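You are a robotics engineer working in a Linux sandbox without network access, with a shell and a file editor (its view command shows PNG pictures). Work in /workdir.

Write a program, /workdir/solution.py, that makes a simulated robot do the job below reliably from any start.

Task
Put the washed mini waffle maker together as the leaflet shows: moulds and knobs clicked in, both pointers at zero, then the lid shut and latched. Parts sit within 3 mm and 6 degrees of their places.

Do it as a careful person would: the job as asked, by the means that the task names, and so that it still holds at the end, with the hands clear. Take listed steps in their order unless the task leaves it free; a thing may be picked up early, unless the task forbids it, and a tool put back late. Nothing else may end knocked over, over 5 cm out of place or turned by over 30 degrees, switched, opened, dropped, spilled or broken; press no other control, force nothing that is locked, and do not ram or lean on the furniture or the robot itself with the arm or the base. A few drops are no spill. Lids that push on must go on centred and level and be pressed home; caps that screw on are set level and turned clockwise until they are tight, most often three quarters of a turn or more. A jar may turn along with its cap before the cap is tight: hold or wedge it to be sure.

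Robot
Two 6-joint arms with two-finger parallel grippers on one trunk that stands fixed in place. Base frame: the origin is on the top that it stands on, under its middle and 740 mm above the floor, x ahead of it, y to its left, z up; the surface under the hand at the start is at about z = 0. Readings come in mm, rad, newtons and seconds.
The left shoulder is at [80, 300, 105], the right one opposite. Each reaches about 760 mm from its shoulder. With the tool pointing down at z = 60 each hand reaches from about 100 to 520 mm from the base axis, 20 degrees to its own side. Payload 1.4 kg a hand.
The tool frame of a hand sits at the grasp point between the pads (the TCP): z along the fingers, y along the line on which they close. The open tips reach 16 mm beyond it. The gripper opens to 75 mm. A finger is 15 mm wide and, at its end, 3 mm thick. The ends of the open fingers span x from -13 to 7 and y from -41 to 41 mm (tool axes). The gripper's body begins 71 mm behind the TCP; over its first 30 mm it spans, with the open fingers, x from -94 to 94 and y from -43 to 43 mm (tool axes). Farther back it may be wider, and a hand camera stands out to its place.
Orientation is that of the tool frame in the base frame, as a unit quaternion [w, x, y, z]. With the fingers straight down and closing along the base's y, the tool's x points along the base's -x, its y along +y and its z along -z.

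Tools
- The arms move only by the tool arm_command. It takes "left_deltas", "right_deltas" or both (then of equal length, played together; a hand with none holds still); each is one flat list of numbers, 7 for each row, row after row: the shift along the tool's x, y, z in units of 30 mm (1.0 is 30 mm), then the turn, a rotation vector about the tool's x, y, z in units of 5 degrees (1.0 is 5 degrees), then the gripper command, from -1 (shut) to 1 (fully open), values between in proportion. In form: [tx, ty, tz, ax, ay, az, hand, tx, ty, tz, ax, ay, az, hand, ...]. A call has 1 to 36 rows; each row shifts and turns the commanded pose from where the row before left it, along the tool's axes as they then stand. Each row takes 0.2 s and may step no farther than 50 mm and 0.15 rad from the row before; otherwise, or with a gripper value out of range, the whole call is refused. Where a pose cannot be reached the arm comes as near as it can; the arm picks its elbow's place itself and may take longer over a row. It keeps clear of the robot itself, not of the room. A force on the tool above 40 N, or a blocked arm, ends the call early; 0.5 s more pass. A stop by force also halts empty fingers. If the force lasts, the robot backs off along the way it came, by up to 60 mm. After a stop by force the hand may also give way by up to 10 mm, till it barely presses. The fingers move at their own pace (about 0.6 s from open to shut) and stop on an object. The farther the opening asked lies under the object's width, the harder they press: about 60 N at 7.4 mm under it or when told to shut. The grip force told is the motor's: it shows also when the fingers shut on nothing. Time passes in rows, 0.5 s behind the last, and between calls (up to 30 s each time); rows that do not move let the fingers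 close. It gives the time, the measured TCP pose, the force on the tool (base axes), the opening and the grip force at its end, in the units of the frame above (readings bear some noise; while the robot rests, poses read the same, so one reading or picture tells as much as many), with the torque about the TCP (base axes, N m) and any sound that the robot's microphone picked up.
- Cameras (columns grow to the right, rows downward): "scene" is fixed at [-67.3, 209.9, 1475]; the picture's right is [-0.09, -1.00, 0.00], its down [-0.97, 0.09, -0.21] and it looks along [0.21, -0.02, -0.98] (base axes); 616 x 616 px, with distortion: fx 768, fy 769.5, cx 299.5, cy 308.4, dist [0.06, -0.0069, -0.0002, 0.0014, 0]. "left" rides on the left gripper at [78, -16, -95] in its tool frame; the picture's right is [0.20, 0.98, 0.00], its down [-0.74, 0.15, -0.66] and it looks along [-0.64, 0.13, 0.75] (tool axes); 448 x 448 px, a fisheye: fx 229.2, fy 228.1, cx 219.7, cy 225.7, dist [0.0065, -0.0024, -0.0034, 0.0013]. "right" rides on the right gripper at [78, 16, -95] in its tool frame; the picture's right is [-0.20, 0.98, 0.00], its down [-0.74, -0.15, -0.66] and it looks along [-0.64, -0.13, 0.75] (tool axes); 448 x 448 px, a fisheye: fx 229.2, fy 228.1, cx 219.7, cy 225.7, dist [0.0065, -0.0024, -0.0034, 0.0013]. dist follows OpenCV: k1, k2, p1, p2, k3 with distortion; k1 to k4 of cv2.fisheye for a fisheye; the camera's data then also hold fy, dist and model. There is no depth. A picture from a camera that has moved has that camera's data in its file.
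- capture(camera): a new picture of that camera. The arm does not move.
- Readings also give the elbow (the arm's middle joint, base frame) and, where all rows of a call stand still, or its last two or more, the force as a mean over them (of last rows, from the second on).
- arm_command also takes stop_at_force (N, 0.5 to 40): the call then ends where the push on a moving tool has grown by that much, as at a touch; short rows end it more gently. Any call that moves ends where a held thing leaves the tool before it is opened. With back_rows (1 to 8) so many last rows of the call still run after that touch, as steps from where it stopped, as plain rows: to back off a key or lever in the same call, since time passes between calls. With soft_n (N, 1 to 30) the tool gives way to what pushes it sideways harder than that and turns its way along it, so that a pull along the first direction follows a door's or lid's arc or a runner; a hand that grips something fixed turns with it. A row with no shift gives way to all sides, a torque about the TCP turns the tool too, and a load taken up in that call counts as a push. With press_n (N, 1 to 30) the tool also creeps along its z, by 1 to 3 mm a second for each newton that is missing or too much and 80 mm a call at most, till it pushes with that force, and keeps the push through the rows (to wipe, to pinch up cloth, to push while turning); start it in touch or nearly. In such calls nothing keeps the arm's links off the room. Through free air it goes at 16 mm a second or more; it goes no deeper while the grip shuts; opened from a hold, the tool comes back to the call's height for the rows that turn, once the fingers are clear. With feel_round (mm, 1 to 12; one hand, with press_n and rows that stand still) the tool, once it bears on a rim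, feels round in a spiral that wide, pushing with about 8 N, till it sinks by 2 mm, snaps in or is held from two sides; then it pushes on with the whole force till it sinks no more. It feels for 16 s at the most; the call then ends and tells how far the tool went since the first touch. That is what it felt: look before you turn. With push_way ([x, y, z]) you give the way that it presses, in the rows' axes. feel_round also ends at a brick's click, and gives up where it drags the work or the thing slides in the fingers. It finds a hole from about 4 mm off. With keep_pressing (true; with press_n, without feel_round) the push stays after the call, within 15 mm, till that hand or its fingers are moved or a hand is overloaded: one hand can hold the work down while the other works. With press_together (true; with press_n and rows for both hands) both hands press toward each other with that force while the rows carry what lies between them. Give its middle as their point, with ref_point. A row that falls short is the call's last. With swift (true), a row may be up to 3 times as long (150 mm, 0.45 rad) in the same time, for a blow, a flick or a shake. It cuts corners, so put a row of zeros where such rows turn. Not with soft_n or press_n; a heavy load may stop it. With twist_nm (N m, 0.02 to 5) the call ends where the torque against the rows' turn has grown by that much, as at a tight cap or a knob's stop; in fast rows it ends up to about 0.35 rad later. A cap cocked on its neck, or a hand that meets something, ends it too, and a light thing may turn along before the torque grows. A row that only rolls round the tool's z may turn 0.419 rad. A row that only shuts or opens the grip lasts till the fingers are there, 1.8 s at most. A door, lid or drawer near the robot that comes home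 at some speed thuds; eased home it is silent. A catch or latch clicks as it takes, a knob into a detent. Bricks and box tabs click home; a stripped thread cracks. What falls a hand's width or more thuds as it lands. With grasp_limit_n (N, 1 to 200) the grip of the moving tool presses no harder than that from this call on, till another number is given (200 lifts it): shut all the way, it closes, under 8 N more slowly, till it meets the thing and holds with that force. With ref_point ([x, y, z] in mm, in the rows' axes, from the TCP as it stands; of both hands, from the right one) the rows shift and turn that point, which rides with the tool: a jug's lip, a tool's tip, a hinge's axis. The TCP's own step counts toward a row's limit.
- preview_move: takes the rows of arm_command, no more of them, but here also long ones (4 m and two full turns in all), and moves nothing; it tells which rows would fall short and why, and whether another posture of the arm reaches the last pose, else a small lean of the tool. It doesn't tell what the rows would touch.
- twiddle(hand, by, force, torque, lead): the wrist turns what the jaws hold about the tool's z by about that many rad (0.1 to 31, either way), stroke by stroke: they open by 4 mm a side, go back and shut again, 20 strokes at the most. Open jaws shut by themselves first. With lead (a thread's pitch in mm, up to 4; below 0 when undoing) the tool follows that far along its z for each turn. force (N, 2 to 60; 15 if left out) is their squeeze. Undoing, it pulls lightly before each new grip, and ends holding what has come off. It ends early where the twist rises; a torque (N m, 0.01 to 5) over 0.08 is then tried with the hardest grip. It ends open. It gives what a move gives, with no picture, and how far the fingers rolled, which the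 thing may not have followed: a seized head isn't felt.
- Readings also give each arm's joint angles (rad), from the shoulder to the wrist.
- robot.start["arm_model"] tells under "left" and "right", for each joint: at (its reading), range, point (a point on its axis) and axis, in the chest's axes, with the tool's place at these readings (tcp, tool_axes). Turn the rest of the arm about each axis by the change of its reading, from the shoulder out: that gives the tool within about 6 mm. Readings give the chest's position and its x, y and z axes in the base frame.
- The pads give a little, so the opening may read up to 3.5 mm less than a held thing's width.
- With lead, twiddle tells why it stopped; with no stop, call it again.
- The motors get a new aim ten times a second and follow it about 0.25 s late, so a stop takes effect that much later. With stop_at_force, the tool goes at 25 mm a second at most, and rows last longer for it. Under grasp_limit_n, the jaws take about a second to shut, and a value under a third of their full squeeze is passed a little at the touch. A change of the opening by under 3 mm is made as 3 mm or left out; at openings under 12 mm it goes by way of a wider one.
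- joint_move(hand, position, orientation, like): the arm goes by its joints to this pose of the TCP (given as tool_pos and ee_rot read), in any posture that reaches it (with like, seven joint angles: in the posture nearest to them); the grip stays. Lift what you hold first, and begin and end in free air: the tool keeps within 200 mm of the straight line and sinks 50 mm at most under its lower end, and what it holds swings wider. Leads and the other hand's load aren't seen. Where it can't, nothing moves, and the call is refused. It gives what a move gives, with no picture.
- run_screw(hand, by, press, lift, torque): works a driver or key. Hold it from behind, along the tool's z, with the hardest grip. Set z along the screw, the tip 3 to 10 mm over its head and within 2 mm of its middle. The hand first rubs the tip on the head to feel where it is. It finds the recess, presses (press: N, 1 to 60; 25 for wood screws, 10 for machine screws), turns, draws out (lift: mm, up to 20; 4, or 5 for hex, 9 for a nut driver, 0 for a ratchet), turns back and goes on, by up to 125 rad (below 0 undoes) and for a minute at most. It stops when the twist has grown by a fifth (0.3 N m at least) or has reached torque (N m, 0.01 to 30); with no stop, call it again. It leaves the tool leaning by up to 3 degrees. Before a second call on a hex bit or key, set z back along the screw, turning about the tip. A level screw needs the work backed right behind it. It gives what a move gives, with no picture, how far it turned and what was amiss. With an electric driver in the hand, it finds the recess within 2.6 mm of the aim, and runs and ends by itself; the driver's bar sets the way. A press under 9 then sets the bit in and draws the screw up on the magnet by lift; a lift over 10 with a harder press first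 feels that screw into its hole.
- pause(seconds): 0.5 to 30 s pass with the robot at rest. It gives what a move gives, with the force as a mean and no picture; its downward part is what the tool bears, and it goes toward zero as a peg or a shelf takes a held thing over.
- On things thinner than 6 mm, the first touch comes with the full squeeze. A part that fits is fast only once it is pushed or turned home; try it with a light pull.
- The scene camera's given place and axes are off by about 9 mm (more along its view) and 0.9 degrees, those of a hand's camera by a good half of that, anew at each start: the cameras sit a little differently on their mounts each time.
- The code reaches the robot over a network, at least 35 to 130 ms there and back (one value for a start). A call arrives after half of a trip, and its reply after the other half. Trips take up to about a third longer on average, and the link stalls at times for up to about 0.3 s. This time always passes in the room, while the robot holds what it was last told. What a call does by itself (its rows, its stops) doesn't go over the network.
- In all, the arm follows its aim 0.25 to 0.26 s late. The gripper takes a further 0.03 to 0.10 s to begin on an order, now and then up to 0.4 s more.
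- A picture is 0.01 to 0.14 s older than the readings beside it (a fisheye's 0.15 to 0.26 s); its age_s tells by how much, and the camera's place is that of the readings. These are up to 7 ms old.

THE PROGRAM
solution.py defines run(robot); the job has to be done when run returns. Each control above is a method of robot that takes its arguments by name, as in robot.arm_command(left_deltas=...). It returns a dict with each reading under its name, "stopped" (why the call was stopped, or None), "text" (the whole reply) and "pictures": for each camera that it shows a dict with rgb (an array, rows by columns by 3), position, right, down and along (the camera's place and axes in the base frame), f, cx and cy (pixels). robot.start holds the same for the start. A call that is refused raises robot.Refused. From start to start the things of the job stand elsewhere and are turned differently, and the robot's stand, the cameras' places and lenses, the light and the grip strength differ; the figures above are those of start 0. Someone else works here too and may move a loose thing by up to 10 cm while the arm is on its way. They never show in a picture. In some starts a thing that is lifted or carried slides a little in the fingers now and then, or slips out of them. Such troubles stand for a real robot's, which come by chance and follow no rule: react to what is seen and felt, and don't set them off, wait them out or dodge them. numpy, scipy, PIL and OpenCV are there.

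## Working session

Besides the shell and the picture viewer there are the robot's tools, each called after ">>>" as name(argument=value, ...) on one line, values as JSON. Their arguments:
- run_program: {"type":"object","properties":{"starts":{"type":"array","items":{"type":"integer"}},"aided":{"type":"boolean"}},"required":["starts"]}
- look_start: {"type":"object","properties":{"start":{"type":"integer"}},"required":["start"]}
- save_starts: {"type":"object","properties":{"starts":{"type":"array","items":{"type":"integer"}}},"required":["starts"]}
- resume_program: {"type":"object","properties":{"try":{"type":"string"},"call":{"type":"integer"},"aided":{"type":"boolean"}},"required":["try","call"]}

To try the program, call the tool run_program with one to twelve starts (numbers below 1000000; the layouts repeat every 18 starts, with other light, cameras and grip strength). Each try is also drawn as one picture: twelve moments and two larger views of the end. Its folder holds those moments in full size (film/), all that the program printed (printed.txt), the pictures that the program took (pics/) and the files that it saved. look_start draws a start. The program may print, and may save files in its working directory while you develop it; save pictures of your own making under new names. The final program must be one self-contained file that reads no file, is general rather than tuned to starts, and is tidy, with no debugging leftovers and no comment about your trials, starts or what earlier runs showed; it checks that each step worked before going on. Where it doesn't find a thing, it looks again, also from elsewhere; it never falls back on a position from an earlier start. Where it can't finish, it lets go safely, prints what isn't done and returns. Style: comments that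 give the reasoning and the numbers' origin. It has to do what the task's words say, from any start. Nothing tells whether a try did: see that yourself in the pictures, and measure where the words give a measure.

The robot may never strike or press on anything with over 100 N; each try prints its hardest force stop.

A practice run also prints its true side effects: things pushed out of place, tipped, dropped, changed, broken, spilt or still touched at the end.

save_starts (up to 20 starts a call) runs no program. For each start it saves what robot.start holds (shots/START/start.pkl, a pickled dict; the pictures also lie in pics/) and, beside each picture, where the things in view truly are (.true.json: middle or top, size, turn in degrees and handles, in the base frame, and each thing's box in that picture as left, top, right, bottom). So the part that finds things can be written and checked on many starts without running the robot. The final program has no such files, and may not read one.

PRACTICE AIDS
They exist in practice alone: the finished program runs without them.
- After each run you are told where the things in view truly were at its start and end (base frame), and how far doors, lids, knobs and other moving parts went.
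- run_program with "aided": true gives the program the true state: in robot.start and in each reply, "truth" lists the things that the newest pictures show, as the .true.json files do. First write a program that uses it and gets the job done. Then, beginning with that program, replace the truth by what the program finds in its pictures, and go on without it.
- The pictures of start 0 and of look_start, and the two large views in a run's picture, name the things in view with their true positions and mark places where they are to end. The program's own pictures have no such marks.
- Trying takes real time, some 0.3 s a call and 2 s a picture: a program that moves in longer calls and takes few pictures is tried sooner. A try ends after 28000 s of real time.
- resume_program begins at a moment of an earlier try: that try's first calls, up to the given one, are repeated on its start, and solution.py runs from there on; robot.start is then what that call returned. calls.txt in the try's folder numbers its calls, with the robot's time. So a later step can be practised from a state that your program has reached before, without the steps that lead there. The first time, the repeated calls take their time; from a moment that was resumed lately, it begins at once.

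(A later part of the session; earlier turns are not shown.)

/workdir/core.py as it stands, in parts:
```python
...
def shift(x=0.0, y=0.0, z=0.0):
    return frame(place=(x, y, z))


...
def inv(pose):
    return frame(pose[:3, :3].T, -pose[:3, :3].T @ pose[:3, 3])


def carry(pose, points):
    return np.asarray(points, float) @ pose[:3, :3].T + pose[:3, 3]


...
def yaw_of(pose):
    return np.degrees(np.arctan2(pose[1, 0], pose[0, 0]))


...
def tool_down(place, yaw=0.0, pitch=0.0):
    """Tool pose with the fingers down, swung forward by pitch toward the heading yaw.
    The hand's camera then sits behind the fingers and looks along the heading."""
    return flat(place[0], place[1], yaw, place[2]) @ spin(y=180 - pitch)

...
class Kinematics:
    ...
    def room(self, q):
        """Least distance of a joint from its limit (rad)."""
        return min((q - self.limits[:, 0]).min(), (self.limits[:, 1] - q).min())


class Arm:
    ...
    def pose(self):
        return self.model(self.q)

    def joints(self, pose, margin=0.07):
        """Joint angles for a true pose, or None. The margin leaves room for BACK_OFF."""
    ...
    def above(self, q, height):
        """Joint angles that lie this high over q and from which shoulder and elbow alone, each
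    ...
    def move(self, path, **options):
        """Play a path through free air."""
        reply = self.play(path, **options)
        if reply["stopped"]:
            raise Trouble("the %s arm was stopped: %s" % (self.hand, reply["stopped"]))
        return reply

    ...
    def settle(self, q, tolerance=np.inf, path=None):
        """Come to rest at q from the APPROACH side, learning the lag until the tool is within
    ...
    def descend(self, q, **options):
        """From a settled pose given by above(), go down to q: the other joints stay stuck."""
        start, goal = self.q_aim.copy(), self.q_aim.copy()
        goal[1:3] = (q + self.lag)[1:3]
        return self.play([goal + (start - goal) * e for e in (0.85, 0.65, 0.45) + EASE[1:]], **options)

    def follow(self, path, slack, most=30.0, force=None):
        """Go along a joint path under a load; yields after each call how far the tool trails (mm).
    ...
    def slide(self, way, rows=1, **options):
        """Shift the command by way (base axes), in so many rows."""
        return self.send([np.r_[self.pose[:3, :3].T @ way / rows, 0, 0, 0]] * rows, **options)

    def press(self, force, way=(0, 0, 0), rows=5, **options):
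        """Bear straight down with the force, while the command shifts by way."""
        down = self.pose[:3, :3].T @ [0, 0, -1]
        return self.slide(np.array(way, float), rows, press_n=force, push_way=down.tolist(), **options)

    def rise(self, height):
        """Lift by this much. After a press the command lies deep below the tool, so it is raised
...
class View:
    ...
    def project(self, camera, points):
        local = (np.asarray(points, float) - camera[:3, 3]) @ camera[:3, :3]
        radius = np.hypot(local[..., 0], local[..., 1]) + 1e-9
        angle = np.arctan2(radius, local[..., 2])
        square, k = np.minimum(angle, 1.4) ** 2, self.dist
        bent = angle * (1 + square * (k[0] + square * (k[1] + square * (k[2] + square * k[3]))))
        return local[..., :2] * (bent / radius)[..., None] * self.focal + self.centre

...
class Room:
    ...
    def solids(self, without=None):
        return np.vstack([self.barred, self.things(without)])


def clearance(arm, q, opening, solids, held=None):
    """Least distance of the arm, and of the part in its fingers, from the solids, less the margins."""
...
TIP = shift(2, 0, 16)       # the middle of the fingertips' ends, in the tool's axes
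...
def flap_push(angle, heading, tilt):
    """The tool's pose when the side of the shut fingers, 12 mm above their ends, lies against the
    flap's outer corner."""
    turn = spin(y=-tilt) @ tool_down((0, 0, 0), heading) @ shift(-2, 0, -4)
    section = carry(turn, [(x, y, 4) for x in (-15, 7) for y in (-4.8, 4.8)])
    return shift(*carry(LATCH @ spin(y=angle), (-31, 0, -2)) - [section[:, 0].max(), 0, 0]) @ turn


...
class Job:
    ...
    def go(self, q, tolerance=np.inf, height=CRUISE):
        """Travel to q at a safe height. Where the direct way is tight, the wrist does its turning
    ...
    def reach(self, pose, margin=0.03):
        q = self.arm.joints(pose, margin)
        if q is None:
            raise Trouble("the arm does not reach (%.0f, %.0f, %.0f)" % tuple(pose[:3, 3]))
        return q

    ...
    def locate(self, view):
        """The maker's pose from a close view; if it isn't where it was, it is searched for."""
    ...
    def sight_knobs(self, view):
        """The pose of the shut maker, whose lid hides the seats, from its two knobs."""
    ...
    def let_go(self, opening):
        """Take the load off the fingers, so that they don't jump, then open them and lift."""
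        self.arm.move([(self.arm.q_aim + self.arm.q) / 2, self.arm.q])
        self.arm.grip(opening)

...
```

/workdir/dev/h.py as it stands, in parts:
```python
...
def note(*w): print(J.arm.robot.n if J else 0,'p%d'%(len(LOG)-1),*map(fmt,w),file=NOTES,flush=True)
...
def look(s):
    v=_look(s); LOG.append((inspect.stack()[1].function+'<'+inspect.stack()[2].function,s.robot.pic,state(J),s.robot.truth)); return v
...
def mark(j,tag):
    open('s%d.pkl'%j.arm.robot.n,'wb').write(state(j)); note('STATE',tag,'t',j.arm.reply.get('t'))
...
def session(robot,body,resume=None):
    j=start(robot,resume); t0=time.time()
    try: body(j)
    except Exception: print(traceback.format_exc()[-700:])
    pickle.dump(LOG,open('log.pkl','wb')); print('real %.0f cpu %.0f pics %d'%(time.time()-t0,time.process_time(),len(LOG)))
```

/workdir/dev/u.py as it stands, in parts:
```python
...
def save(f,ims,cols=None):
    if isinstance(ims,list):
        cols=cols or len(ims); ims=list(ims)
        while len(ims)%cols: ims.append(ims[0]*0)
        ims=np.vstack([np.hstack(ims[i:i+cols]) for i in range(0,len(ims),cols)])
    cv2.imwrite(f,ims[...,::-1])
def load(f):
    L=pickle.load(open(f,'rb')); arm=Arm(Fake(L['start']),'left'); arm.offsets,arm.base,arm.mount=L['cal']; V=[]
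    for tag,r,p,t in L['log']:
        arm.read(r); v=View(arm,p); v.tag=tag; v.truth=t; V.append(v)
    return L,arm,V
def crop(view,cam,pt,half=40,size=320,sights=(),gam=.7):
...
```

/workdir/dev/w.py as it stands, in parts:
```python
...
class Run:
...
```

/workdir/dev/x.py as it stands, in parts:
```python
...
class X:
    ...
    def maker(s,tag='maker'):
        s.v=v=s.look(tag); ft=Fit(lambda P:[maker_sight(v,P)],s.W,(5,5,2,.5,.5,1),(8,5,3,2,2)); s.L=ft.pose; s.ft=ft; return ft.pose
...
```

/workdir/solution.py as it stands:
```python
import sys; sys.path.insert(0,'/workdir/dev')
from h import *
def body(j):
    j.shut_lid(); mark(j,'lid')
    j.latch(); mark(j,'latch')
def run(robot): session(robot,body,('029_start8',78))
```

```bash
cd /workdir; ls runs | tail -12; ls runs/031_start8 runs/031_start8/film runs/031_start8/pics; cat runs/031_start8/notes.txt | tail -50; cat dev/flap.py dev/wire.py dev/w.py
```

```text
025_start15
025_start17
026_start27
026_start35
027_start27
028_start27
029_start14
029_start16
029_start7
029_start8
030_start8
031_start8
runs/031_start8:
calls.txt
film
film.png
log.pkl
notes.txt
pics
printed.txt
s143.pkl
s199.pkl
solution.py

runs/031_start8/film:
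00_190s.png
01_203s.png
02_215s.png
03_241s.png
04_254s.png
05_269s.png
06_284s.png
07_299s.png
08_317s.png
09_352s.png
10_371s.png
11_383s.png

runs/031_start8/pics:
104_left.json
104_left.png
125_left.json
125_left.png
127_left.json
127_left.png
176_left.json
176_left.png
178_left.json
178_left.png
205_left.json
205_left.png
232_left.json
232_left.png
234_left.json
234_left.png
125 p2   lid 4.15 a 126.30 r 3.65 x 1.40 [-8.1 -1.8 -5.1] [6.4 4.6 7.9] 43.60
126 p2   lid 4.76 a 131.76 r 4.30 x 1.59 [-1.1 -1.5  3.6] [5.  3.2 4.6] 42.80
127 p2   lid 5.56 a 138.04 r 5.12 x 2.22 [ 2.4 -0.5  4.3] [3.1 0.8 1.7] 42.50
128 p2   lid 6.48 a 144.30 r 5.94 x 2.68 [5.5 1.  4.8] [ 1.1 -2.7 -0.7] 42.10
129 p2   lid 6.33 a 149.77 r 5.49 x 3.33 [3.5 2.5 4.6] [-1.4 -5.1 -3.4] 42.10
130 p2   lid 7.22 a 155.36 r 6.21 x 3.41 [3.5 1.4 4.2] [-3.7 -7.6 -6.7] 42.10
131 p2   lid 7.23 a 161.79 r 6.45 x 3.78 [2.  2.4 3.3] [ -6.2 -10.8  -8.7] 41.80
132 p2   lid 7.46 a 167.81 r 6.46 x 4.28 [4.3 3.5 3.1] [ -8.9 -14.2 -10. ] 42.10
133 p2   lid 7.49 a 171.46 r 6.38 x 4.24 [4.3 3.6 4.1] [-11.4 -17.1 -11.8] 42.10
134 p2   lid 7.82 a 174.25 r 6.42 x 4.49 [2.4 3.1 2.6] [-14.  -19.9 -13.8] 42.10
135 p2   lid 7.17 a 175.87 r 5.64 x 3.34 [2.5 4.4 2.8] [-14.8 -20.9 -15.6] 42.10
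136 p2   lid 6.34 a 178.09 r 4.77 x 3.70 [3.2 4.8 3.7] [-15.1 -20.6 -15.8] 41.80
137 p2   lid 5.95 a 180.37 r 4.86 x 3.81 [1.3 3.  1.7] [-16.  -21.4 -13.6] 41.80
139 p2   SOUND ['heard: thud']
143 p2 STATE lid t 299.10
145 p3   knobs 0.89 65 4 [ 2.  -1.7  0.2 -0.1  0.  -1.6]
145 p3 flap (0 25)
147 p4   knobs 0.78 65 10 [ 0.9  0.5  0.2  0.  -0.  -0.1]
150 p4 pinch 29.50 [-0.3 -0.6 -0.5  0.1  0.3 -0.1]
151 p4   flap 2.67 a 2.43 r 0.08 y -0.31 [ 0.8 -0.4 -5.4] [0.4 0.2 1.8] 29.50
152 p4   flap 6.27 a 2.78 r -0.30 y -0.80 [ 1.5  0.8 -6.5] [1.4 0.7 6. ] 29.50
153 p4   flap 6.06 a 3.24 r -0.38 y -0.78 [ 0.4  1.8 -7.7] [2.3 1.1 9.8] 29.90
154 p4   flap 5.63 a 4.16 r -0.50 y -0.77 [ 1.3  2.6 -8.3] [ 2.9  1.5 13.1] 29.90
155 p4   flap 7.01 a 9.18 r -0.42 y -0.93 [  1.8   1.8 -12.2] [ 4.4  2.  17.1] 29.90
156 p4   flap 5.62 a 12.29 r -0.39 y -1.19 [  1.8   2.6 -11.7] [ 5.6  2.7 19.8] 29.90
157 p4   flap 4.05 a 15.82 r 0.03 y -1.16 [  2.2   3.1 -13.3] [ 6.5  3.4 21.2] 29.90
158 p4   flap 4.93 a 22.03 r 0.12 y -1.41 [ -0.5   2.6 -11.6] [ 8.1  4.1 22.9] 29.90
159 p4   flap 2.92 a 27.25 r 0.25 y -1.85 [  0.4   2.9 -10.7] [ 8.8  5.2 22.9] 29.90
160 p4   flap 4.24 a 32.25 r 0.69 y -2.00 [ -0.6   0.1 -12.8] [10.5  6.3 23.3] 29.90
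161 p4   flap 2.79 a 36.04 r 0.70 y -1.92 [ -1.6  -0.4 -12.7] [11.3  7.3 22.8] 29.90
162 p4   flap 4.43 a 42.36 r 1.06 y -3.37 [ -3.4  -2.  -13. ] [12.8  9.2 22.2] 29.50
163 p4   flap 3.50 a 46.21 r 1.19 y -3.26 [ -2.8  -2.4 -11.7] [13.1 10.9 20.7] 29.50
164 p4   flap 3.64 a 51.27 r 1.30 y -2.86 [ -4.4  -4.7 -10.6] [14.2 12.2 19.7] 29.50
172 p5   knobs 0.85 46 5 [-1.3 -1.5  0.4  0.1 -0.   0.7]
175 p5   push 4.91 [-138.    -2.4   63.1] 13.36 [-2.9 -3.7 -0.9] [1.  1.6 2.9]
176 p5   push 3.87 [-137.9   -1.9   64. ] 13.53 [-2.6 -2.  -0.5] [1.7 2.8 5. ]
177 p5   push 1.66 [-136.3    0.2   65.6] 13.77 [-3.6 -2.1 -1.6] [1.4 2.5 5.9]
178 p5   push 2.54 [-134.4    0.3   67.7] 13.70 [-2.2  0.2 -3.2] [1.9 2.2 7.2]
179 p5   push 1.00 [-130.1   -1.    72.4] 13.77 [-2.2 -1.1 -2.4] [1.9 2.7 6.9]
180 p5   push 1.58 [-125.8   -0.3   75.9] 14.18 [-3.4 -2.9 -2.8] [1.7 2.8 5.5]
181 p5   push 1.55 [-122.     0.    77.2] 14.25 [-3.9 -2.8 -2.1] [1.8 2.7 4.1]
182 p5   push 2.97 [-120.5    0.2   77.2] 13.51 [-5.6 -2.9 -0.5] [3.7 2.3 3.4]
183 p5   push 6.40 [-119.7   -0.1   77. ] 12.45 [-7.2 -2.7  0. ] [7.9 2.1 2.8]
184 p5   push 5.88 [-119.3   -0.2   76.8] 11.80 [-8.6 -2.5  1.3] [11.6  1.9  2.3]
185 p5   push 5.77 [-119.2    0.1   76.4] 10.97 [-8.8 -2.1  3. ] [15.1  1.6  2. ]
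186 p5   push 8.97 [-118.3   -0.1   76.2] 9.34 [-12.4  -1.6   4.7] [20.6  1.3  1.5]
187 p5   push 8.57 [-118.    -0.3   76.1] 7.79 [-14.   -1.2   5. ] [25.6  1.2  1. ]
188 p5   push 8.27 [-117.8   -0.4   76. ] 6.81 [-13.9  -1.3   7.7] [30.   1.1  0.5]
197 p6   knobs 0.89 64 3 [-0.1  1.2  0.3  0.   0.   0.3]
199 p7 STATE latch t 382.50
from wire import *
R=Run(sys.argv[1]); ims=[]
for i in map(int,sys.argv[2:]):
    v=R[i]; j=v.job; j.room.lid=180
    try: M=j.sight_knobs(v)
    except Trouble: M=j.room.maker
    cam=inv(M)@v.camera; pt=np.array([-118,0,62.]); print(i,cam[:3,3])
    im=crop(v,cam,pt,40,400,gam=.45); ims.append(im.copy())
    for a,c in zip((80,90),((0,255,0),(255,255,0))): wire(im,v,cam,pt,40,400,LATCH@spin(y=a),FL,c)
    ims.append(im)
save('/workdir/v/a.png',ims[0::2]+ims[1::2],len(ims)//2)
from w import *
def wire(im,v,cam,pt,half,size,P,segs,col,n=6):
    u=v.project(cam,pt); k=size/(2*half); A=np.array([[-k,0,size/2+k*u[0]],[0,-k,size/2+k*u[1]]])
    for a,b in segs:
        p=np.array([(A@np.r_[x,1]*16) for x in v.project(cam,carry(P,np.linspace(a,b,n)))]).astype(np.int32)
        cv2.polylines(im,[p],False,col,1,cv2.LINE_AA,4)
def box(xs,ys,zs):
    C=list(itertools.product(xs,ys,zs)); return [(a,b) for a in C for b in C if a<b and sum(i!=k for i,k in zip(a,b))==1]
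prof=[(0,-2),(-31,-2),(-31,8)]
FL=[((a[0],y,a[1]),(b[0],y,b[1])) for a,b in zip(prof,prof[1:]) for y in (-15,15)]+[((a[0],-15,a[1]),(a[0],15,a[1])) for a in prof]
"""offline access to harness logs"""
import sys,os; sys.path.insert(0,'/workdir/dev'); os.environ.setdefault('OMP_NUM_THREADS','1')
_d=os.getcwd(); os.chdir('/tmp'); import h; os.chdir(_d)
from u import *
import core
core.note=lambda *w: print(*map(h.fmt,w))
class Run:
    def __init__(s,name): s.L=pickle.load(open(f'/workdir/runs/{name}/log.pkl','rb')); s.name=name
    def __len__(s): return len(s.L)
    def __getitem__(s,i):
        tag,pic,st,tr=s.L[i]; j=pickle.loads(st); v=View(j.arm,pic); v.tag=tag; v.truth=tr; v.job=j; return v
def sheet(run,ix,cols=4,size=340,half=None):
    R=Run(run) if isinstance(run,str) else run; ims=[]
    for i in ix:
        v=R[i]; im=cv2.resize(draw(v,k=1),(size,size)) if half is None else crop(v,v.arm.mount,np.array([0,0,25.]),half,size)
        cv2.putText(im,'%d %s'%(i,v.tag),(3,14),0,.45,(0,255,255)); ims.append(im)
    save('/workdir/v/a.png',ims,cols)
if __name__=='__main__':
    sheet(sys.argv[1],[int(a) for a in sys.argv[5:]],int(sys.argv[2]),int(sys.argv[3]),int(sys.argv[4]) or None)
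```

```bash
cd /workdir; cat > dev/t40.py <<'E'
from wire import *
R=Run('031_start8'); ims=[]
for i in (3,5,6,7):
    v=R[i]; j=v.job; j.room.lid=180
    try: M=j.sight_knobs(v)
    except Trouble: M=j.room.maker
    cam=inv(M)@v.camera; pt=np.array([-118,0,60.]); print(i,cam[:3,3])
    im=crop(v,cam,pt,36,600,gam=.45); ims.append(im.copy())
save('/workdir/v/a.png',ims,2)
E
cd dev; python t40.py; cat u.py | head -60; ls ../start0 ../start0/pics
```

```text
  knobs 0.89 65 4 [ 1.98 -1.68  0.25 -0.07  0.   -1.57]
3 [-139.03  -86.69  202.  ]
  knobs 0.85 46 5 [-1.32 -1.47  0.38  0.06 -0.01  0.74]
5 [-164.02  -84.99  188.44]
  knobs 0.89 64 3 [-0.15  1.17  0.34  0.02  0.01  0.29]
6 [-125.74  -59.44  208.66]
  knobs 0.79 63 12 [ 0.09 -0.56 -0.13  0.   -0.03 -0.08]
7 [-142.4  -107.59  155.52]
import sys,pickle,glob,time; sys.path.insert(0,'/workdir')
from core import *
np.set_printoptions(precision=2,suppress=True,linewidth=170)
class Fake:
    def __init__(s,start): s.start=start
def draw(view,sights=(),k=2,gam=.7):
    im=cv2.resize((255*(view.rgb/255.)**gam).astype(np.uint8),None,fx=k,fy=k,interpolation=cv2.INTER_CUBIC)
    for s in sights:
        cam,m=s[0],s[1]; hits=s[2] if len(s)>2 and len(s[2])==len(m) else np.ones(len(m),bool)
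        for u,h in zip(view.project(cam,m[:,:3]),hits): cv2.circle(im,tuple((((u+.5)*k-.5)*16).astype(int).tolist()),16,(0,255,0) if h else (255,0,255),-1,cv2.LINE_AA,4)
    return np.ascontiguousarray(im[::-1,::-1])
def save(f,ims,cols=None):
    if isinstance(ims,list):
        cols=cols or len(ims); ims=list(ims)
        while len(ims)%cols: ims.append(ims[0]*0)
        ims=np.vstack([np.hstack(ims[i:i+cols]) for i in range(0,len(ims),cols)])
    cv2.imwrite(f,ims[...,::-1])
def load(f):
    L=pickle.load(open(f,'rb')); arm=Arm(Fake(L['start']),'left'); arm.offsets,arm.base,arm.mount=L['cal']; V=[]
    for tag,r,p,t in L['log']:
        arm.read(r); v=View(arm,p); v.tag=tag; v.truth=t; V.append(v)
    return L,arm,V
def crop(view,cam,pt,half=40,size=320,sights=(),gam=.7):
    u=view.project(cam,pt); k=size/(2*half)
    A=np.array([[-k,0,size/2+k*u[0]],[0,-k,size/2+k*u[1]]])
    im=cv2.warpAffine((255*(view.rgb/255.)**gam).astype(np.uint8),A,(size,size),flags=cv2.INTER_CUBIC)
    for s in sights:
        c,m=s[0],s[1]; hits=s[2] if len(s)>2 and len(s[2])==len(m) else np.ones(len(m),bool)
        for p,h in zip(view.project(c,m[:,:3]),hits): cv2.circle(im,tuple(((A@np.r_[p,1])*16).astype(int).tolist()),24,(0,255,0) if h else (255,0,255),-1,cv2.LINE_AA,4)
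    return im
../start0:
pics

../start0/pics:
000_left.json
000_left.png
000_right.json
000_right.png
000_scene.json
000_scene.png
```

View /workdir/v/a.png

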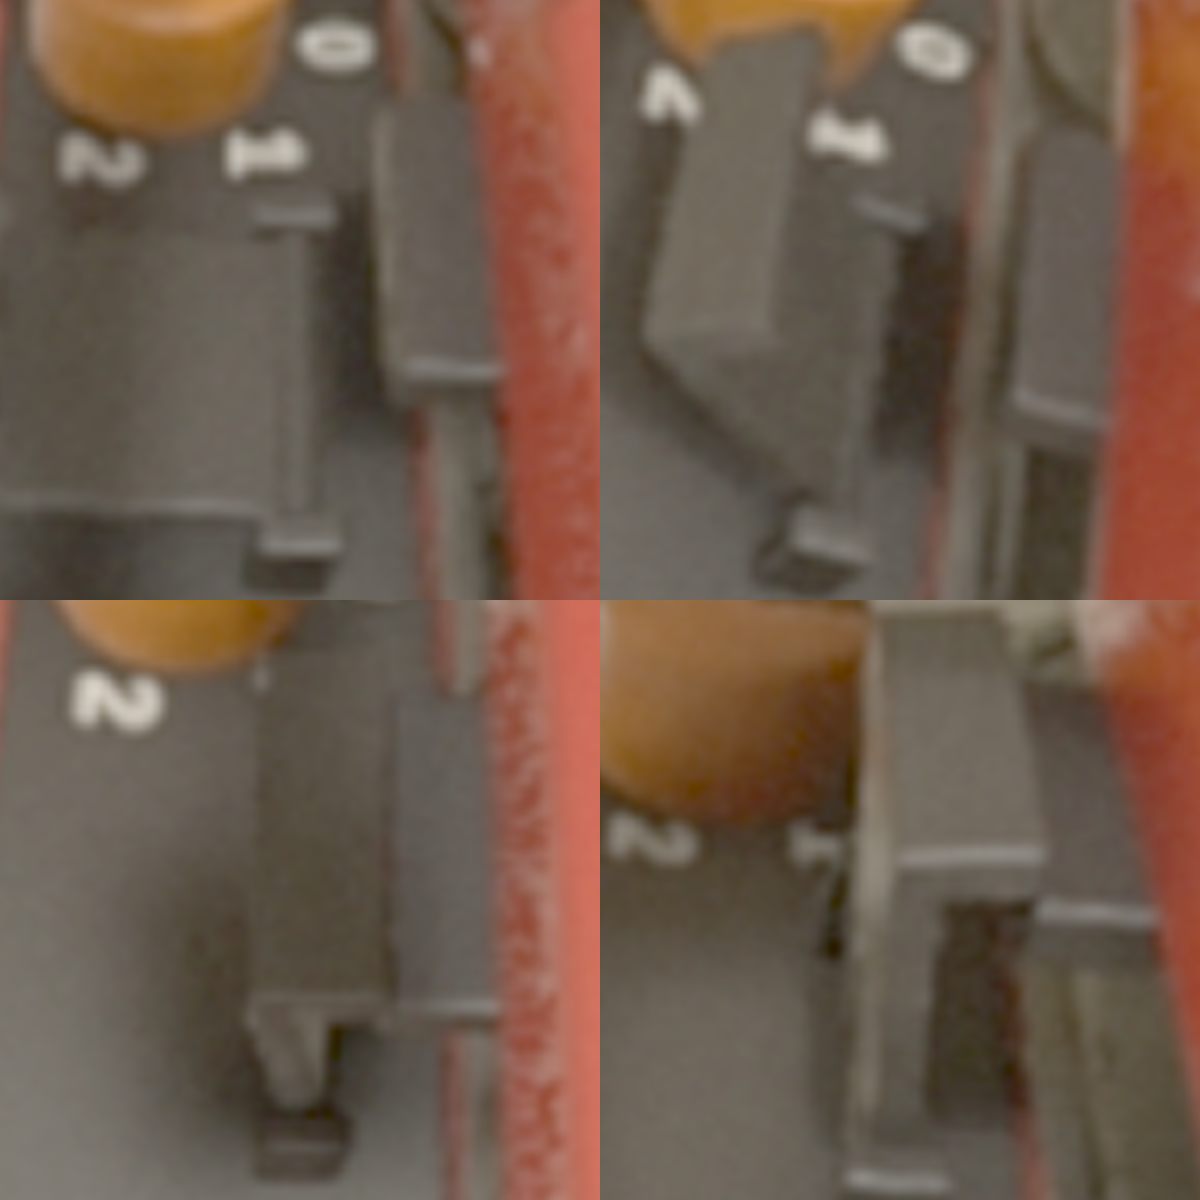

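```bash
cd /workdir; ls runs | tr '\n' ' '; echo; cat runs/023*/printed.txt | tail -40; tail -30 runs/023*/solution.py; cat shots/0/*scene*.true.json 2>/dev/null | head -c 1500
```

```text
002_start1 003_start1 004_start1 005_start1 006_start0 006_start2 006_start3 006_start5 006_start6 006_start9 007_start0 007_start4 008_start0 009_start0 009_start10 009_start4 009_start7 010_start0 011_start0 012_start0 013_start18 013_start19 013_start20 013_start21 013_start23 013_start24 013_start27 013_start29 013_start30 013_start34 014_start0 015_start29 016_start29 017_start29 018_start29 019_start29 020_start29 021_start29 022_start29 023_start29 024_start29 025_start15 025_start17 026_start27 026_start35 027_start27 028_start27 029_start14 029_start16 029_start7 029_start8 030_start8 031_start8 
30.0 
10 y 1.2 r -0.6 a 0.1 [ 2.1  0.  -4.9] 30.0 
15 y 1.2 r 0.2 a 6.8 [ 1.9  0.5 -7.8] 30.0 
15 y 1.0 r -0.1 a 11.7 [ 0.6  0.3 -7.2] 30.0 
15 y 0.9 r 0.1 a 15.3 [-0.8 -0.4 -8.5] 30.0 
15 y 0.4 r 0.2 a 16.9 [-0.7  0.6 -6.5] 30.0 
20 y 0.8 r 0.8 a 27.1 [-0.2  1.1 -7.9] 30.0 
16 y 0.8 r 0.8 a 28.9 [-3.1 -1.  -6.7] 30.0 
21 y 0.6 r 1.3 a 39.3 [-2.6 -2.1 -7.6] 30.0 
17 y 0.5 r 1.0 a 40.5 [-4.3 -1.  -5. ] 30.0 
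22 y 0.7 r 1.4 a 49.7 [-4.9 -2.5 -6.1] 30.0 
22 y 0.2 r 1.7 a 57.3 [-5.9 -2.3 -3.8] 30.0 
22 y 0.5 r 1.9 a 63.5 [-7.3 -0.7 -1.2] 30.0 
22 y 0.4 r 2.1 a 70.5 [-6.9 -1.1 -0.1] 30.0 
22 y 0.4 r 2.2 a 81.6 [-7.9 -1.1  1.1] 30.0 
18 y 0.5 r 2.0 a 82.2 [-11.   -0.4   4. ] 30.0 
23 y 0.5 r 1.8 a 82.2 [-15.4  -0.9   5. ] 30.0 
28 y 0.5 r 1.7 a 81.4 [-17.2  -0.3   7.8] 30.0 
33 y 0.5 r 1.6 a 80.7 [-18.   -0.4   8.5] 30.0 
38 y 0.3 r 1.5 a 79.6 [-20.2   0.5   9.3] 30.0 
43 y 0.3 r 1.4 a 78.9 [-21.5  -0.7   7.9] 30.0 
48 y 0.5 r 1.1 a 78.1 [-21.6   0.8   9.1] 30.0 
53 y 0.5 r 1.0 a 77.3 [-22.6   1.   10.5] 30.0 
58 y 0.6 r 0.9 a 76.7 [-23.4   0.2   9. ] 30.3 
63 y -1.0 r 0.3 a 83.2 [-19.8  -0.6   8.8] 30.3 
63 y -0.9 r -0.1 a 83.6 [-24.1   1.3  13.4] 30.3 
68 y -0.9 r -0.3 a 83.5 [-27.1   0.9  14.8] 30.0 
[3.3 3.4 1.6] 
[{'name': 'mini waffle maker', 'centre': [386.0, 477.0, 28.0], 'size': [177.0, 256.0, 55.0], 'yaw': -92.0, 'tilt': 0, 'foot_top_z': [0.0, 56.0]}]
import sys; sys.path.insert(0,'/workdir/dev')
from x import *
def G(t,d=0,p=38): 
    c=carry(shift(-114.5,0,45.5)@spin(y=t),(-30,0,4+d)); return tool_down(c,0,p)@shift(-2,0,-10)
def run(robot):
    x=X(robot,'/workdir/runs/021_start29/s4.pkl'); arm=x.arm; L=pickle.load(open('/workdir/dev/latchW.pkl','rb'))
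    arm.opening=42; q=arm.joints(L@G(0),0); arm.settle(arm.above(q,28),1,height=120); arm.descend(q); x.look('at')
    r=arm.grip(0,6,grasp_limit_n=20); print(arm.width,extra(r))
    a=0; d=10
    for i in range(30):
        r=arm.play([arm.joints(L@G(a+4,d),0)]*2); c=carry(inv(L)@arm.pose,(2,0,10))-[-114.5,0,45.5]
        b=np.degrees(np.arctan2(c[2],-c[0]))-7.6
        print(d,'y %.1f r %.1f a %.1f'%(c[1],np.hypot(c[0],c[2])-30.2,b),arm.force,arm.width,extra(r))
        if i%3==0: x.look('lift')
        d+=5 if b-a<3 else 0 if b-a<10 else -4; a=b
        if r['stopped'] or a>95 or d>70: break
    x.look('end')
    arm.play([arm.joints(L@G(a,0),0)]*2)
    r=arm.grip(45,4); print(arm.force,extra(r)); x.look('open')
    arm.send([np.r_[0,0,-10,0,0,0]]*5); arm.sync()
    x.go(carry(L,(-150,0,110)),yaw_of(L),15,75,h=110); x.look('front'); print([t for t in x.truth if 'maker' in t['name']]); x.dump('s5.pkl')
    x.go(carry(L,(-170,20,80)),yaw_of(L)+70,20,75,h=110); x.look('side')
    x.end()
```

```bash
cd /workdir; cat runs/024*/printed.txt | tail -22; cat > dev/t41.py <<'E'
from wire import *
R=Run('031_start8'); C={}
for i in (3,5,6,7):
    v=R[i]; j=v.job; j.room.lid=180
    M=j.sight_knobs(v); cam=inv(M)@v.camera; C[i]=(v,cam,v.project(cam,[-118,0,60.]))
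k=600/72
def pix(i,x,y): return C[i][2]+(300-np.array([x%600,y%600]))/k
def tri(name,obs,fix={}):
    def f(p): return np.r_[np.concatenate([C[i][0].project(C[i][1],p)-pix(i,*o) for i,o in obs.items()]),[10*(p[a]-b) for a,b in fix.items()]]
    r=least_squares(f,[-118,-15,60.]); print(name,r.x,np.abs(r.fun).max())
for fix in ({},{1:-15}):
    tri('lip outer',{6:(252,1000),7:(900,858)},fix)
    tri('lip inner',{6:(388,1000),7:(1040,853)},fix)
    tri('tab front',{6:(395,1012),7:(1040,908),3:(408,368),5:(1016,400)},fix)
    tri('tab back',{6:(497,1010),7:(1155,914),3:(500,372),5:(1108,418)},fix)
tri('lip under',{7:(1043,895)},{1:-15}); tri('tab under',{7:(1038,950)},{1:-15})
tri('plate out lo',{7:(875,1150)},{1:-15}); tri('plate in lo',{7:(922,1140)},{1:-15});tri('plate out hi',{7:(893,900)},{1:-15}); tri('plate in hi',{7:(942,905)},{1:-15})
tri('lug a',{6:(255,1148),7:(850,1178),3:(262,545),5:(796,540)}); tri('lug b',{6:(345,1148),7:(948,1184),3:(338,545),5:(866,558)})
tri('50 outer',{5:(648,335)},{1:-15});tri('50 inner',{5:(772,335)},{1:-15});tri('50 foot',{5:(790,500)},{1:-15})
tri('flat plate',{3:(100,503)},{1:-15});tri('flat plate',{3:(250,510)},{1:-15})
E
cd dev; python t41.py
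```

```text
-135 [-138.3   -2.5   67.2] [-1.8 -0.7 -0.6] 
-129 [-132.1   -5.1   68.1] [-2.8  0.  -0.5] 
-123 [-126.9   -5.1   67.3] [-3.  -1.7  1.9] 
-117 [-126.3   -6.1   63.3] [-4.3 -1.3  1. ] 
-111 [-125.3   -7.3   58.6] [-6.1 -1.1 -0.3] 
-105 [-124.8   -8.8   54.8] [-6.2 -1.5 -1. ] 
-99 [-124.    -9.2   51.4] [-8.8 -1.2 -0.3] 
-93 [-123.3   -8.7   49.6] [-12.5  -2.3   1.9] 
-87 [-122.8   -8.7   46.1] [-13.4  -2.1   0.7] 
-81 [-122.2  -10.5   41.7] [-14.5  -1.7   1.9] 
  knobs 0.89 65 4 [ 1.98 -1.68  0.25 -0.07  0.   -1.57]
  knobs 0.85 46 5 [-1.32 -1.47  0.38  0.06 -0.01  0.74]
  knobs 0.89 64 3 [-0.15  1.17  0.34  0.02  0.01  0.29]
  knobs 0.79 63 12 [ 0.09 -0.56 -0.13  0.   -0.03 -0.08]
lip outer [-122.01  -14.64   76.58] 0.06877100618760323
lip inner [-113.06  -14.63   77.88] 0.545029674149049
tab front [-111.76  -13.52   72.18] 0.46706634214194764
tab back [-104.26  -13.44   72.42] 0.8074375203252373
lip outer [-122.06  -15.     76.97] 0.32418408156338785
lip inner [-113.15  -15.     78.28] 0.6366212288134534
tab front [-112.28  -14.98   74.08] 0.8995670049537523
tab back [-104.93  -14.98   74.41] 1.3725916612469575
lip under [-112.42  -15.     74.73] 2.842170943040401e-14
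tab under [-111.54  -15.     69.81] 2.842170943040401e-14
plate out lo [-118.    -15.     48.27] 2.842170943040401e-14
plate in lo [-114.94  -15.     49.79] 2.842170943040401e-14
plate out hi [-121.84  -15.     73.26] 2.842170943040401e-14
plate in hi [-118.66  -15.     73.2 ] 0.0
lug a [-120.19  -19.03   49.67] 0.44032797704002746
lug b [-113.28  -18.4    48.8 ] 0.5230829040186507
50 outer [-139.61  -15.     67.41] 8.526512829121202e-14
50 inner [-131.92  -15.     73.02] 1.1368683772161603e-13
50 foot [-120.83  -15.     48.2 ] 2.842170943040401e-14
flat plate [-133.78  -15.     48.1 ] 1.4210854715202004e-14
flat plate [-120.84  -15.     48.32] 2.842170943040401e-14
```

```bash
cd /workdir; grep -h "pull\|push" runs/029*/notes.txt runs/030*/notes.txt runs/031*/notes.txt | head -50; tail -5 runs/031_start8/calls.txt; cat runs/031_start8/printed.txt
```

```text
87 p24   pull 5.15 [ 0.1 -0.7  0.4] [9.8 3.4 1.2]
88 p24   pull 4.92 [ 0.1 -1.   0.2] [8.6 4.4 0.5]
89 p24   pull 3.84 [-0.4 -1.9 -0.1] [10.7  3.9  1.9]
90 p24   pull 6.07 [-3.3 -4.2 -0.5] [8.4 4.1 2.3]
91 p24   pull 5.74 [-3.7 -4.4 -0.5] [5.4 5.7 1.3]
92 p24   pull 5.55 [-4.4 -4.4 -0.4] [ 4.2  6.4 -1. ]
93 p24   pull 8.41 [-6.  -6.6 -0.5] [9.1 6.5 1.4]
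94 p24   pull 8.00 [-6.4 -6.9 -0.6] [8.6 7.9 1.8]
95 p24   pull 7.70 [-6.4 -7.3 -0.6] [7.5 8.1 1.5]
96 p24   pull 11.36 [-7.9 -8.7 -0.9] [ 7.8 10.8  1.8]
97 p24   pull 9.15 [ -9.8 -10.5  -0.9] [ 8.7 11.   3.2]
98 p24   pull 8.88 [-10.3 -10.7  -0.9] [ 7.4 10.   1.7]
99 p24   pull 11.07 [-12.8 -13.4  -1. ] [ 8.1 13.   3.7]
100 p24   pull 9.00 [-14.  -15.4  -1.3] [ 6.8 12.4  1.7]
101 p24   pull 7.97 [-14.1 -16.4  -1.3] [ 5.  12.5  2.9]
102 p24   pull 5.30 [-15.5 -24.2  -1.1] [ 5.8 11.4  1.3]
103 p24   pull 5.10 [-15.5 -24.5  -1.2] [ 7.8 13.5  3.2]
104 p24   pull 5.10 [-15.5 -24.5  -1.3] [ 7.9 11.4  2.2]
105 p24   pull 6.95 [-18.4 -27.4  -2.3] [ 8.4 12.3  2.9]
106 p24   pull 6.82 [-18.5 -27.5  -2.2] [ 9.2 12.9  4.1]
107 p24   pull 4.72 [-18.7 -29.7  -2.4] [ 9.6 12.8  3.7]
108 p24   pull 5.60 [-21.  -33.8  -2.1] [ 6.3 13.5  1.1]
109 p24   pull 5.52 [-21.  -33.9  -2.2] [ 7.4 13.9  1.7]
110 p24   pull 2.75 [-22.9 -36.2  -2.3] [ 8.7 11.5  2.3]
83 p23   pull 5.07 [-0.6 -0.9  0.7] [3.8 0.8 1.2]
84 p23   pull 5.00 [-0.7 -1.3  1.2] [ 6.9 -0.6  1.1]
85 p23   pull 4.80 [-0.8 -1.6  1.2] [ 8.7 -0.4  2.7]
86 p23   pull 9.71 [-1.2 -2.5  1. ] [9.2 0.4 3.3]
87 p23   pull 8.33 [-2.6 -2.8  0.7] [8.4 0.7 3.5]
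88 p23   pull 7.75 [-3.  -3.3  0.6] [7.9 1.4 3.6]
89 p23   pull 8.94 [-6.7 -6.3 -0. ] [8.7 1.3 4.7]
90 p23   pull 8.01 [-7.4 -6.9 -0.2] [5.8 3.8 3.9]
91 p23   pull 5.94 [-9.1 -7.9 -0.6] [4.3 3.6 0.8]
85 p23   pull 5.17 [-0.1 -0.3  0.7] [8.3 0.7 2.1]
86 p23   pull 4.83 [-0.3 -0.6  0.5] [9.4 1.6 1.4]
87 p23   pull 3.10 [-1.6 -1.8  0.3] [10.1  2.4  1.6]
88 p23   pull 5.95 [-3.6 -3.1 -0.4] [8.8 2.2 1.6]
89 p23   pull 4.70 [-4.6 -3.7 -0.4] [8.1 2.9 0.8]
90 p23   pull 3.62 [-5.6 -4.3 -0.2] [6.  3.9 0.5]
91 p23   pull 4.31 [-9.2 -7.2 -0.7] [9.  3.7 1. ]
92 p23   pull 3.87 [-9.6 -7.4 -0.7] [8.5 3.1 1.6]
93 p23   pull 6.32 [-12.   -9.   -0.8] [7.6 3.3 1.6]
94 p23   pull 4.13 [-13.9 -10.1  -1. ] [8.2 4.5 1.8]
95 p23   pull 3.50 [-14.4 -10.5  -0.9] [10.7  2.3  2.6]
96 p23   pull 4.16 [-18.3 -13.2  -1.2] [8.7 4.4 1.4]
97 p23   pull 3.72 [-18.7 -13.5  -0.9] [10.1  3.9  1.9]
98 p23   pull 4.04 [-22.8 -16.3  -1.4] [9.7 4.  2. ]
99 p23   pull 3.31 [-23.6 -16.6  -1.4] [10.   5.1  1.7]
100 p23   pull 3.17 [-28.3 -19.7  -1.5] [9.  5.8 1.3]
202 p29   push 3.68 [-140.1   -2.4   66.1] [-2.4 -2.5 -0.6]
195 375.2 s joint_move
196 378.2 s arm_command
197 378.4 s capture
198 382.5 s arm_command
199 382.6 s capture
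real 223 cpu 13 pics 8
```

View /workdir/runs/031_start8/film.png

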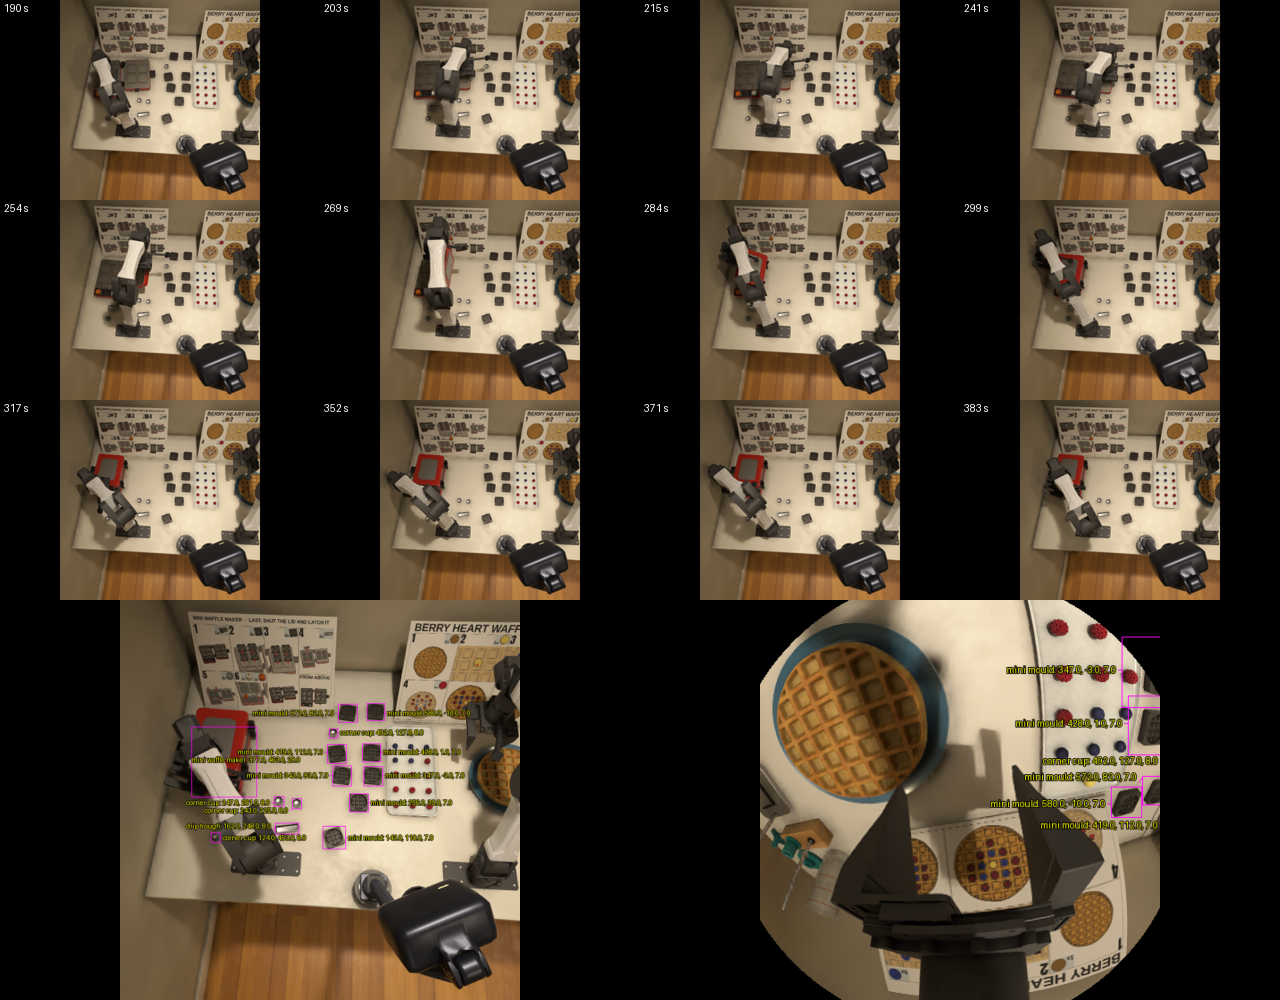

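```bash
cd /workdir; cat > dev/t42.py <<'E'
from wire import *
j=pickle.load(open('/workdir/runs/031_start8/s199.pkl','rb')); arm,room=j.arm,j.room
print(room.maker[:2,3],yaw_of(room.maker),room.wall)
S=room.solids()
for h in (90,80,70,60):
  for p in (45,55,65,75):
    for cz in (85,95,110):
      T=tool_down((0,0,0),h,p); c=carry(T,arm.mount[:3,3]); T=shift(*(np.array([-122,-70,cz])-c))@T
      q=arm.joints(room.maker@T)
      if q is not None: print(h,p,cz,T[:3,3],'%.1f %.1f'%(clearance(arm,q,75,S),clearance(arm,q+BACK_OFF,75,S)))
E
cd dev; python t42.py
```

```text
[399.6  470.37] -1.5718129988717444 626.726913319824
90 45 85 [-138.83   50.89   74.42] -16.6 -11.1
90 45 95 [-138.83   50.89   84.42] -10.7 -8.2
90 45 110 [-138.83   50.89   99.42] -5.2 -3.6
90 55 85 [-138.83   50.89   95.58] -7.7 -5.0
90 55 95 [-138.83   50.89  105.58] -4.4 -2.3
90 55 110 [-138.83   50.89  120.58] -0.7 6.3
90 65 85 [-138.83   47.22  116.41] -1.5 4.7
90 65 95 [-138.83   47.22  126.41] -1.5 4.8
90 65 110 [-138.83   47.22  141.41] -1.0 5.6
90 75 85 [-138.83   39.98  136.29] -1.7 4.5
90 75 95 [-138.83   39.98  146.29] -1.7 4.6
90 75 110 [-138.83   39.98  161.29] -1.4 5.1
80 45 85 [-117.58   51.98   74.42] -16.6 -17.8
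80 45 95 [-117.58   51.98   84.42] -16.6 -16.3
80 45 110 [-117.58   51.98   99.42] -16.8 -10.4
80 55 85 [-117.58   51.98   95.58] -16.5 -13.5
80 55 95 [-117.58   51.98  105.58] -9.3 -3.7
80 55 110 [-117.58   51.98  120.58] 0.2 7.4
80 65 85 [-118.22   48.36  116.41] -0.8 5.8
80 65 95 [-118.22   48.36  126.41] -0.8 5.9
80 65 110 [-118.22   48.36  141.41] -0.3 6.6
80 75 85 [-119.47   41.23  136.29] -1.1 4.2
80 75 95 [-119.47   41.23  146.29] -1.1 5.5
80 75 110 [-119.47   41.23  161.29] -0.8 6.1
70 45 85 [-96.47  49.36  74.42] -16.6 -16.7
70 45 95 [-96.47  49.36  84.42] -16.6 -16.9
70 45 110 [-96.47  49.36  99.42] -16.8 -9.1
70 55 85 [-96.47  49.35  95.58] -16.5 -11.9
70 55 95 [-96.47  49.35 105.58] -9.3 -2.0
70 55 110 [-96.47  49.35 120.58] 1.0 8.3
70 65 85 [-97.72  45.9  116.41] -0.1 5.3
70 65 95 [-97.72  45.9  126.41] -0.1 6.7
70 65 110 [-97.72  45.9  141.41] 0.4 7.4
70 75 85 [-100.2    39.1   136.29] -0.6 3.9
70 75 95 [-100.2    39.1   146.29] -0.6 6.2
70 75 110 [-100.2    39.1   161.29] -0.2 6.8
60 45 85 [-76.13  43.11  74.42] -16.6 -15.9
60 45 95 [-76.13  43.11  84.42] -16.6 -16.1
60 45 110 [-76.13  43.11  99.42] -16.8 -8.0
60 55 85 [-76.13  43.11  95.58] -16.5 -10.5
60 55 95 [-76.13  43.11 105.58] -9.3 -0.7
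60 55 110 [-76.13  43.11 120.58] 1.7 8.9
60 65 85 [-77.96  39.93 116.41] 0.5 4.8
60 65 95 [-77.96  39.93 126.41] 0.5 7.2
60 65 110 [-77.96  39.93 141.41] 1.0 8.0
60 75 85 [-81.58  33.66 136.29] -0.1 3.6
60 75 95 [-81.58  33.66 146.29] -0.1 6.6
60 75 110 [-81.58  33.66 161.29] 0.2 7.2
```

```bash
cd /workdir; cat > solution.py <<'E'
import sys; sys.path.insert(0,'/workdir/dev')
from h import *
def side(j):
    arm,room=j.arm,j.room; arm.opening=75
    T=tool_down((0,0,0),82,62); c=carry(T,arm.mount[:3,3]); T=shift(*(np.array([-122,-75,97])-c))@T
    q=j.reach(room.maker@T); j.go(q,3,height=150); arm.look()
    arm.move([arm.joints(shift(z=40)@room.maker@T,0)])
def body(j):
    arm,room=j.arm,j.room
    j.locate(arm.look())
    side(j)
    # press the lid
    arm.opening=0
    q=j.reach(room.maker@tool_down((-60,45,101),60,5)@inv(TIP))
    j.go(arm.above(q,25),2,height=150); arm.descend(q)
    for f in (3,8,15,22,30):
        r=arm.press(f); note('lid',f,carry(inv(room.maker)@arm.pose,TIP[:3,3]),arm.force,[l for l in r['text'].split('\n') if 'heard' in l]); 
        if f in (3,30): arm.look()
    arm.press(3); arm.rise(40)
    side(j)
    arm.opening=0; choice=(90,22)
    j.go(arm.above(j.reach(room.maker@shift(-9)@flap_push(80,*choice)),35),3,height=150)
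    q=j.reach(j.locate(arm.look())@shift(-9)@flap_push(80,*choice))
    arm.settle(arm.above(q,25),1.5); arm.descend(q); arm.look()
    for trail in arm.follow([j.reach(room.maker@shift(d)@flap_push(88,*choice)) for d in (-8,-4,0,3,6,8,8,8)],3,75):
        note("  push",trail,carry(inv(room.maker)@arm.pose@inv(flap_push(90,*choice)),(-116.5,0,76.5)),np.degrees(np.arcsin((inv(room.maker)@arm.pose)[0,2])),arm.force,arm.lead); arm.look()
        if np.linalg.norm(arm.force)>32: break
    j.let_go(0); arm.slide(room.maker[:3,0]*-20,3); arm.rise(40)
    j.locate(arm.look())
    side(j); mark(j,'end')
def run(robot): session(robot,body,('031_start8',199))
E
```

```text
(no output)
```

>>> resume_program(try="031_start8", call=199)

```text
start 8: the program ran to its end; ended at 477 s after 85 calls; force stops 0; side effects: none; picture: runs/032_start8/film.png
truly, at the start (base frame, mm): mini waffle maker middle [374.0, 480.0, 28.0], turned -84.0 degrees; drip trough middle [195.0, 428.0, 8.0], turned -88.0 degrees; drip trough middle [162.0, 248.0, 8.0], turned -79.0 degrees; corner cup middle [124.0, 453.0, 8.0], turned -54.0 degrees; corner cup middle [247.0, 281.0, 8.0], turned -65.0 degrees; corner cup middle [243.0, 225.0, 8.0], turned -84.0 degrees; corner cup middle [492.0, 127.0, 8.0], turned -119.0 degrees; mini mould middle [143.0, 110.0, 7.0], turned -68.0 degrees; mini mould middle [256.0, 39.0, 7.0], turned -88.0 degrees; mini mould middle [343.0, 93.0, 7.0], turned -95.0 degrees; mini mould middle [347.0, -3.0, 7.0], turned -92.0 degrees; mini mould middle [419.0, 112.0, 7.0], turned -79.0 degrees; mini mould middle [428.0, 1.0, 7.0], turned -91.0 degrees; mini mould middle [572.0, 82.0, 7.0], turned -97.0 degrees; mini mould middle [580.0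, -10.0, 7.0], turned -92.0 degrees; heat knob middle [211.0, 122.0, 9.0], turned -90.0 degrees
truly, at the end (base frame, mm): mini waffle maker middle [377.0, 463.0, 28.0], turned -92.0 degrees; drip trough middle [195.0, 428.0, 8.0], turned -88.0 degrees; drip trough middle [162.0, 248.0, 8.0], turned -79.0 degrees; corner cup middle [124.0, 453.0, 8.0], turned -54.0 degrees; corner cup middle [247.0, 281.0, 8.0], turned -65.0 degrees; corner cup middle [243.0, 225.0, 8.0], turned -84.0 degrees; corner cup middle [492.0, 127.0, 8.0], turned -119.0 degrees; mini mould middle [143.0, 110.0, 7.0], turned -68.0 degrees; mini mould middle [256.0, 39.0, 7.0], turned -88.0 degrees; mini mould middle [343.0, 93.0, 7.0], turned -95.0 degrees; mini mould middle [347.0, -3.0, 7.0], turned -92.0 degrees; mini mould middle [419.0, 112.0, 7.0], turned -79.0 degrees; mini mould middle [428.0, 1.0, 7.0], turned -91.0 degrees; mini mould middle [572.0, 82.0, 7.0], turned -97.0 degrees; mini mould middle [580.0, -10.0, 7.0], turned -92.0 degrees; heat knob middle [273.0, 522.0, 46.0], turned -92.0 degrees
real 101 cpu 3 pics 31
```

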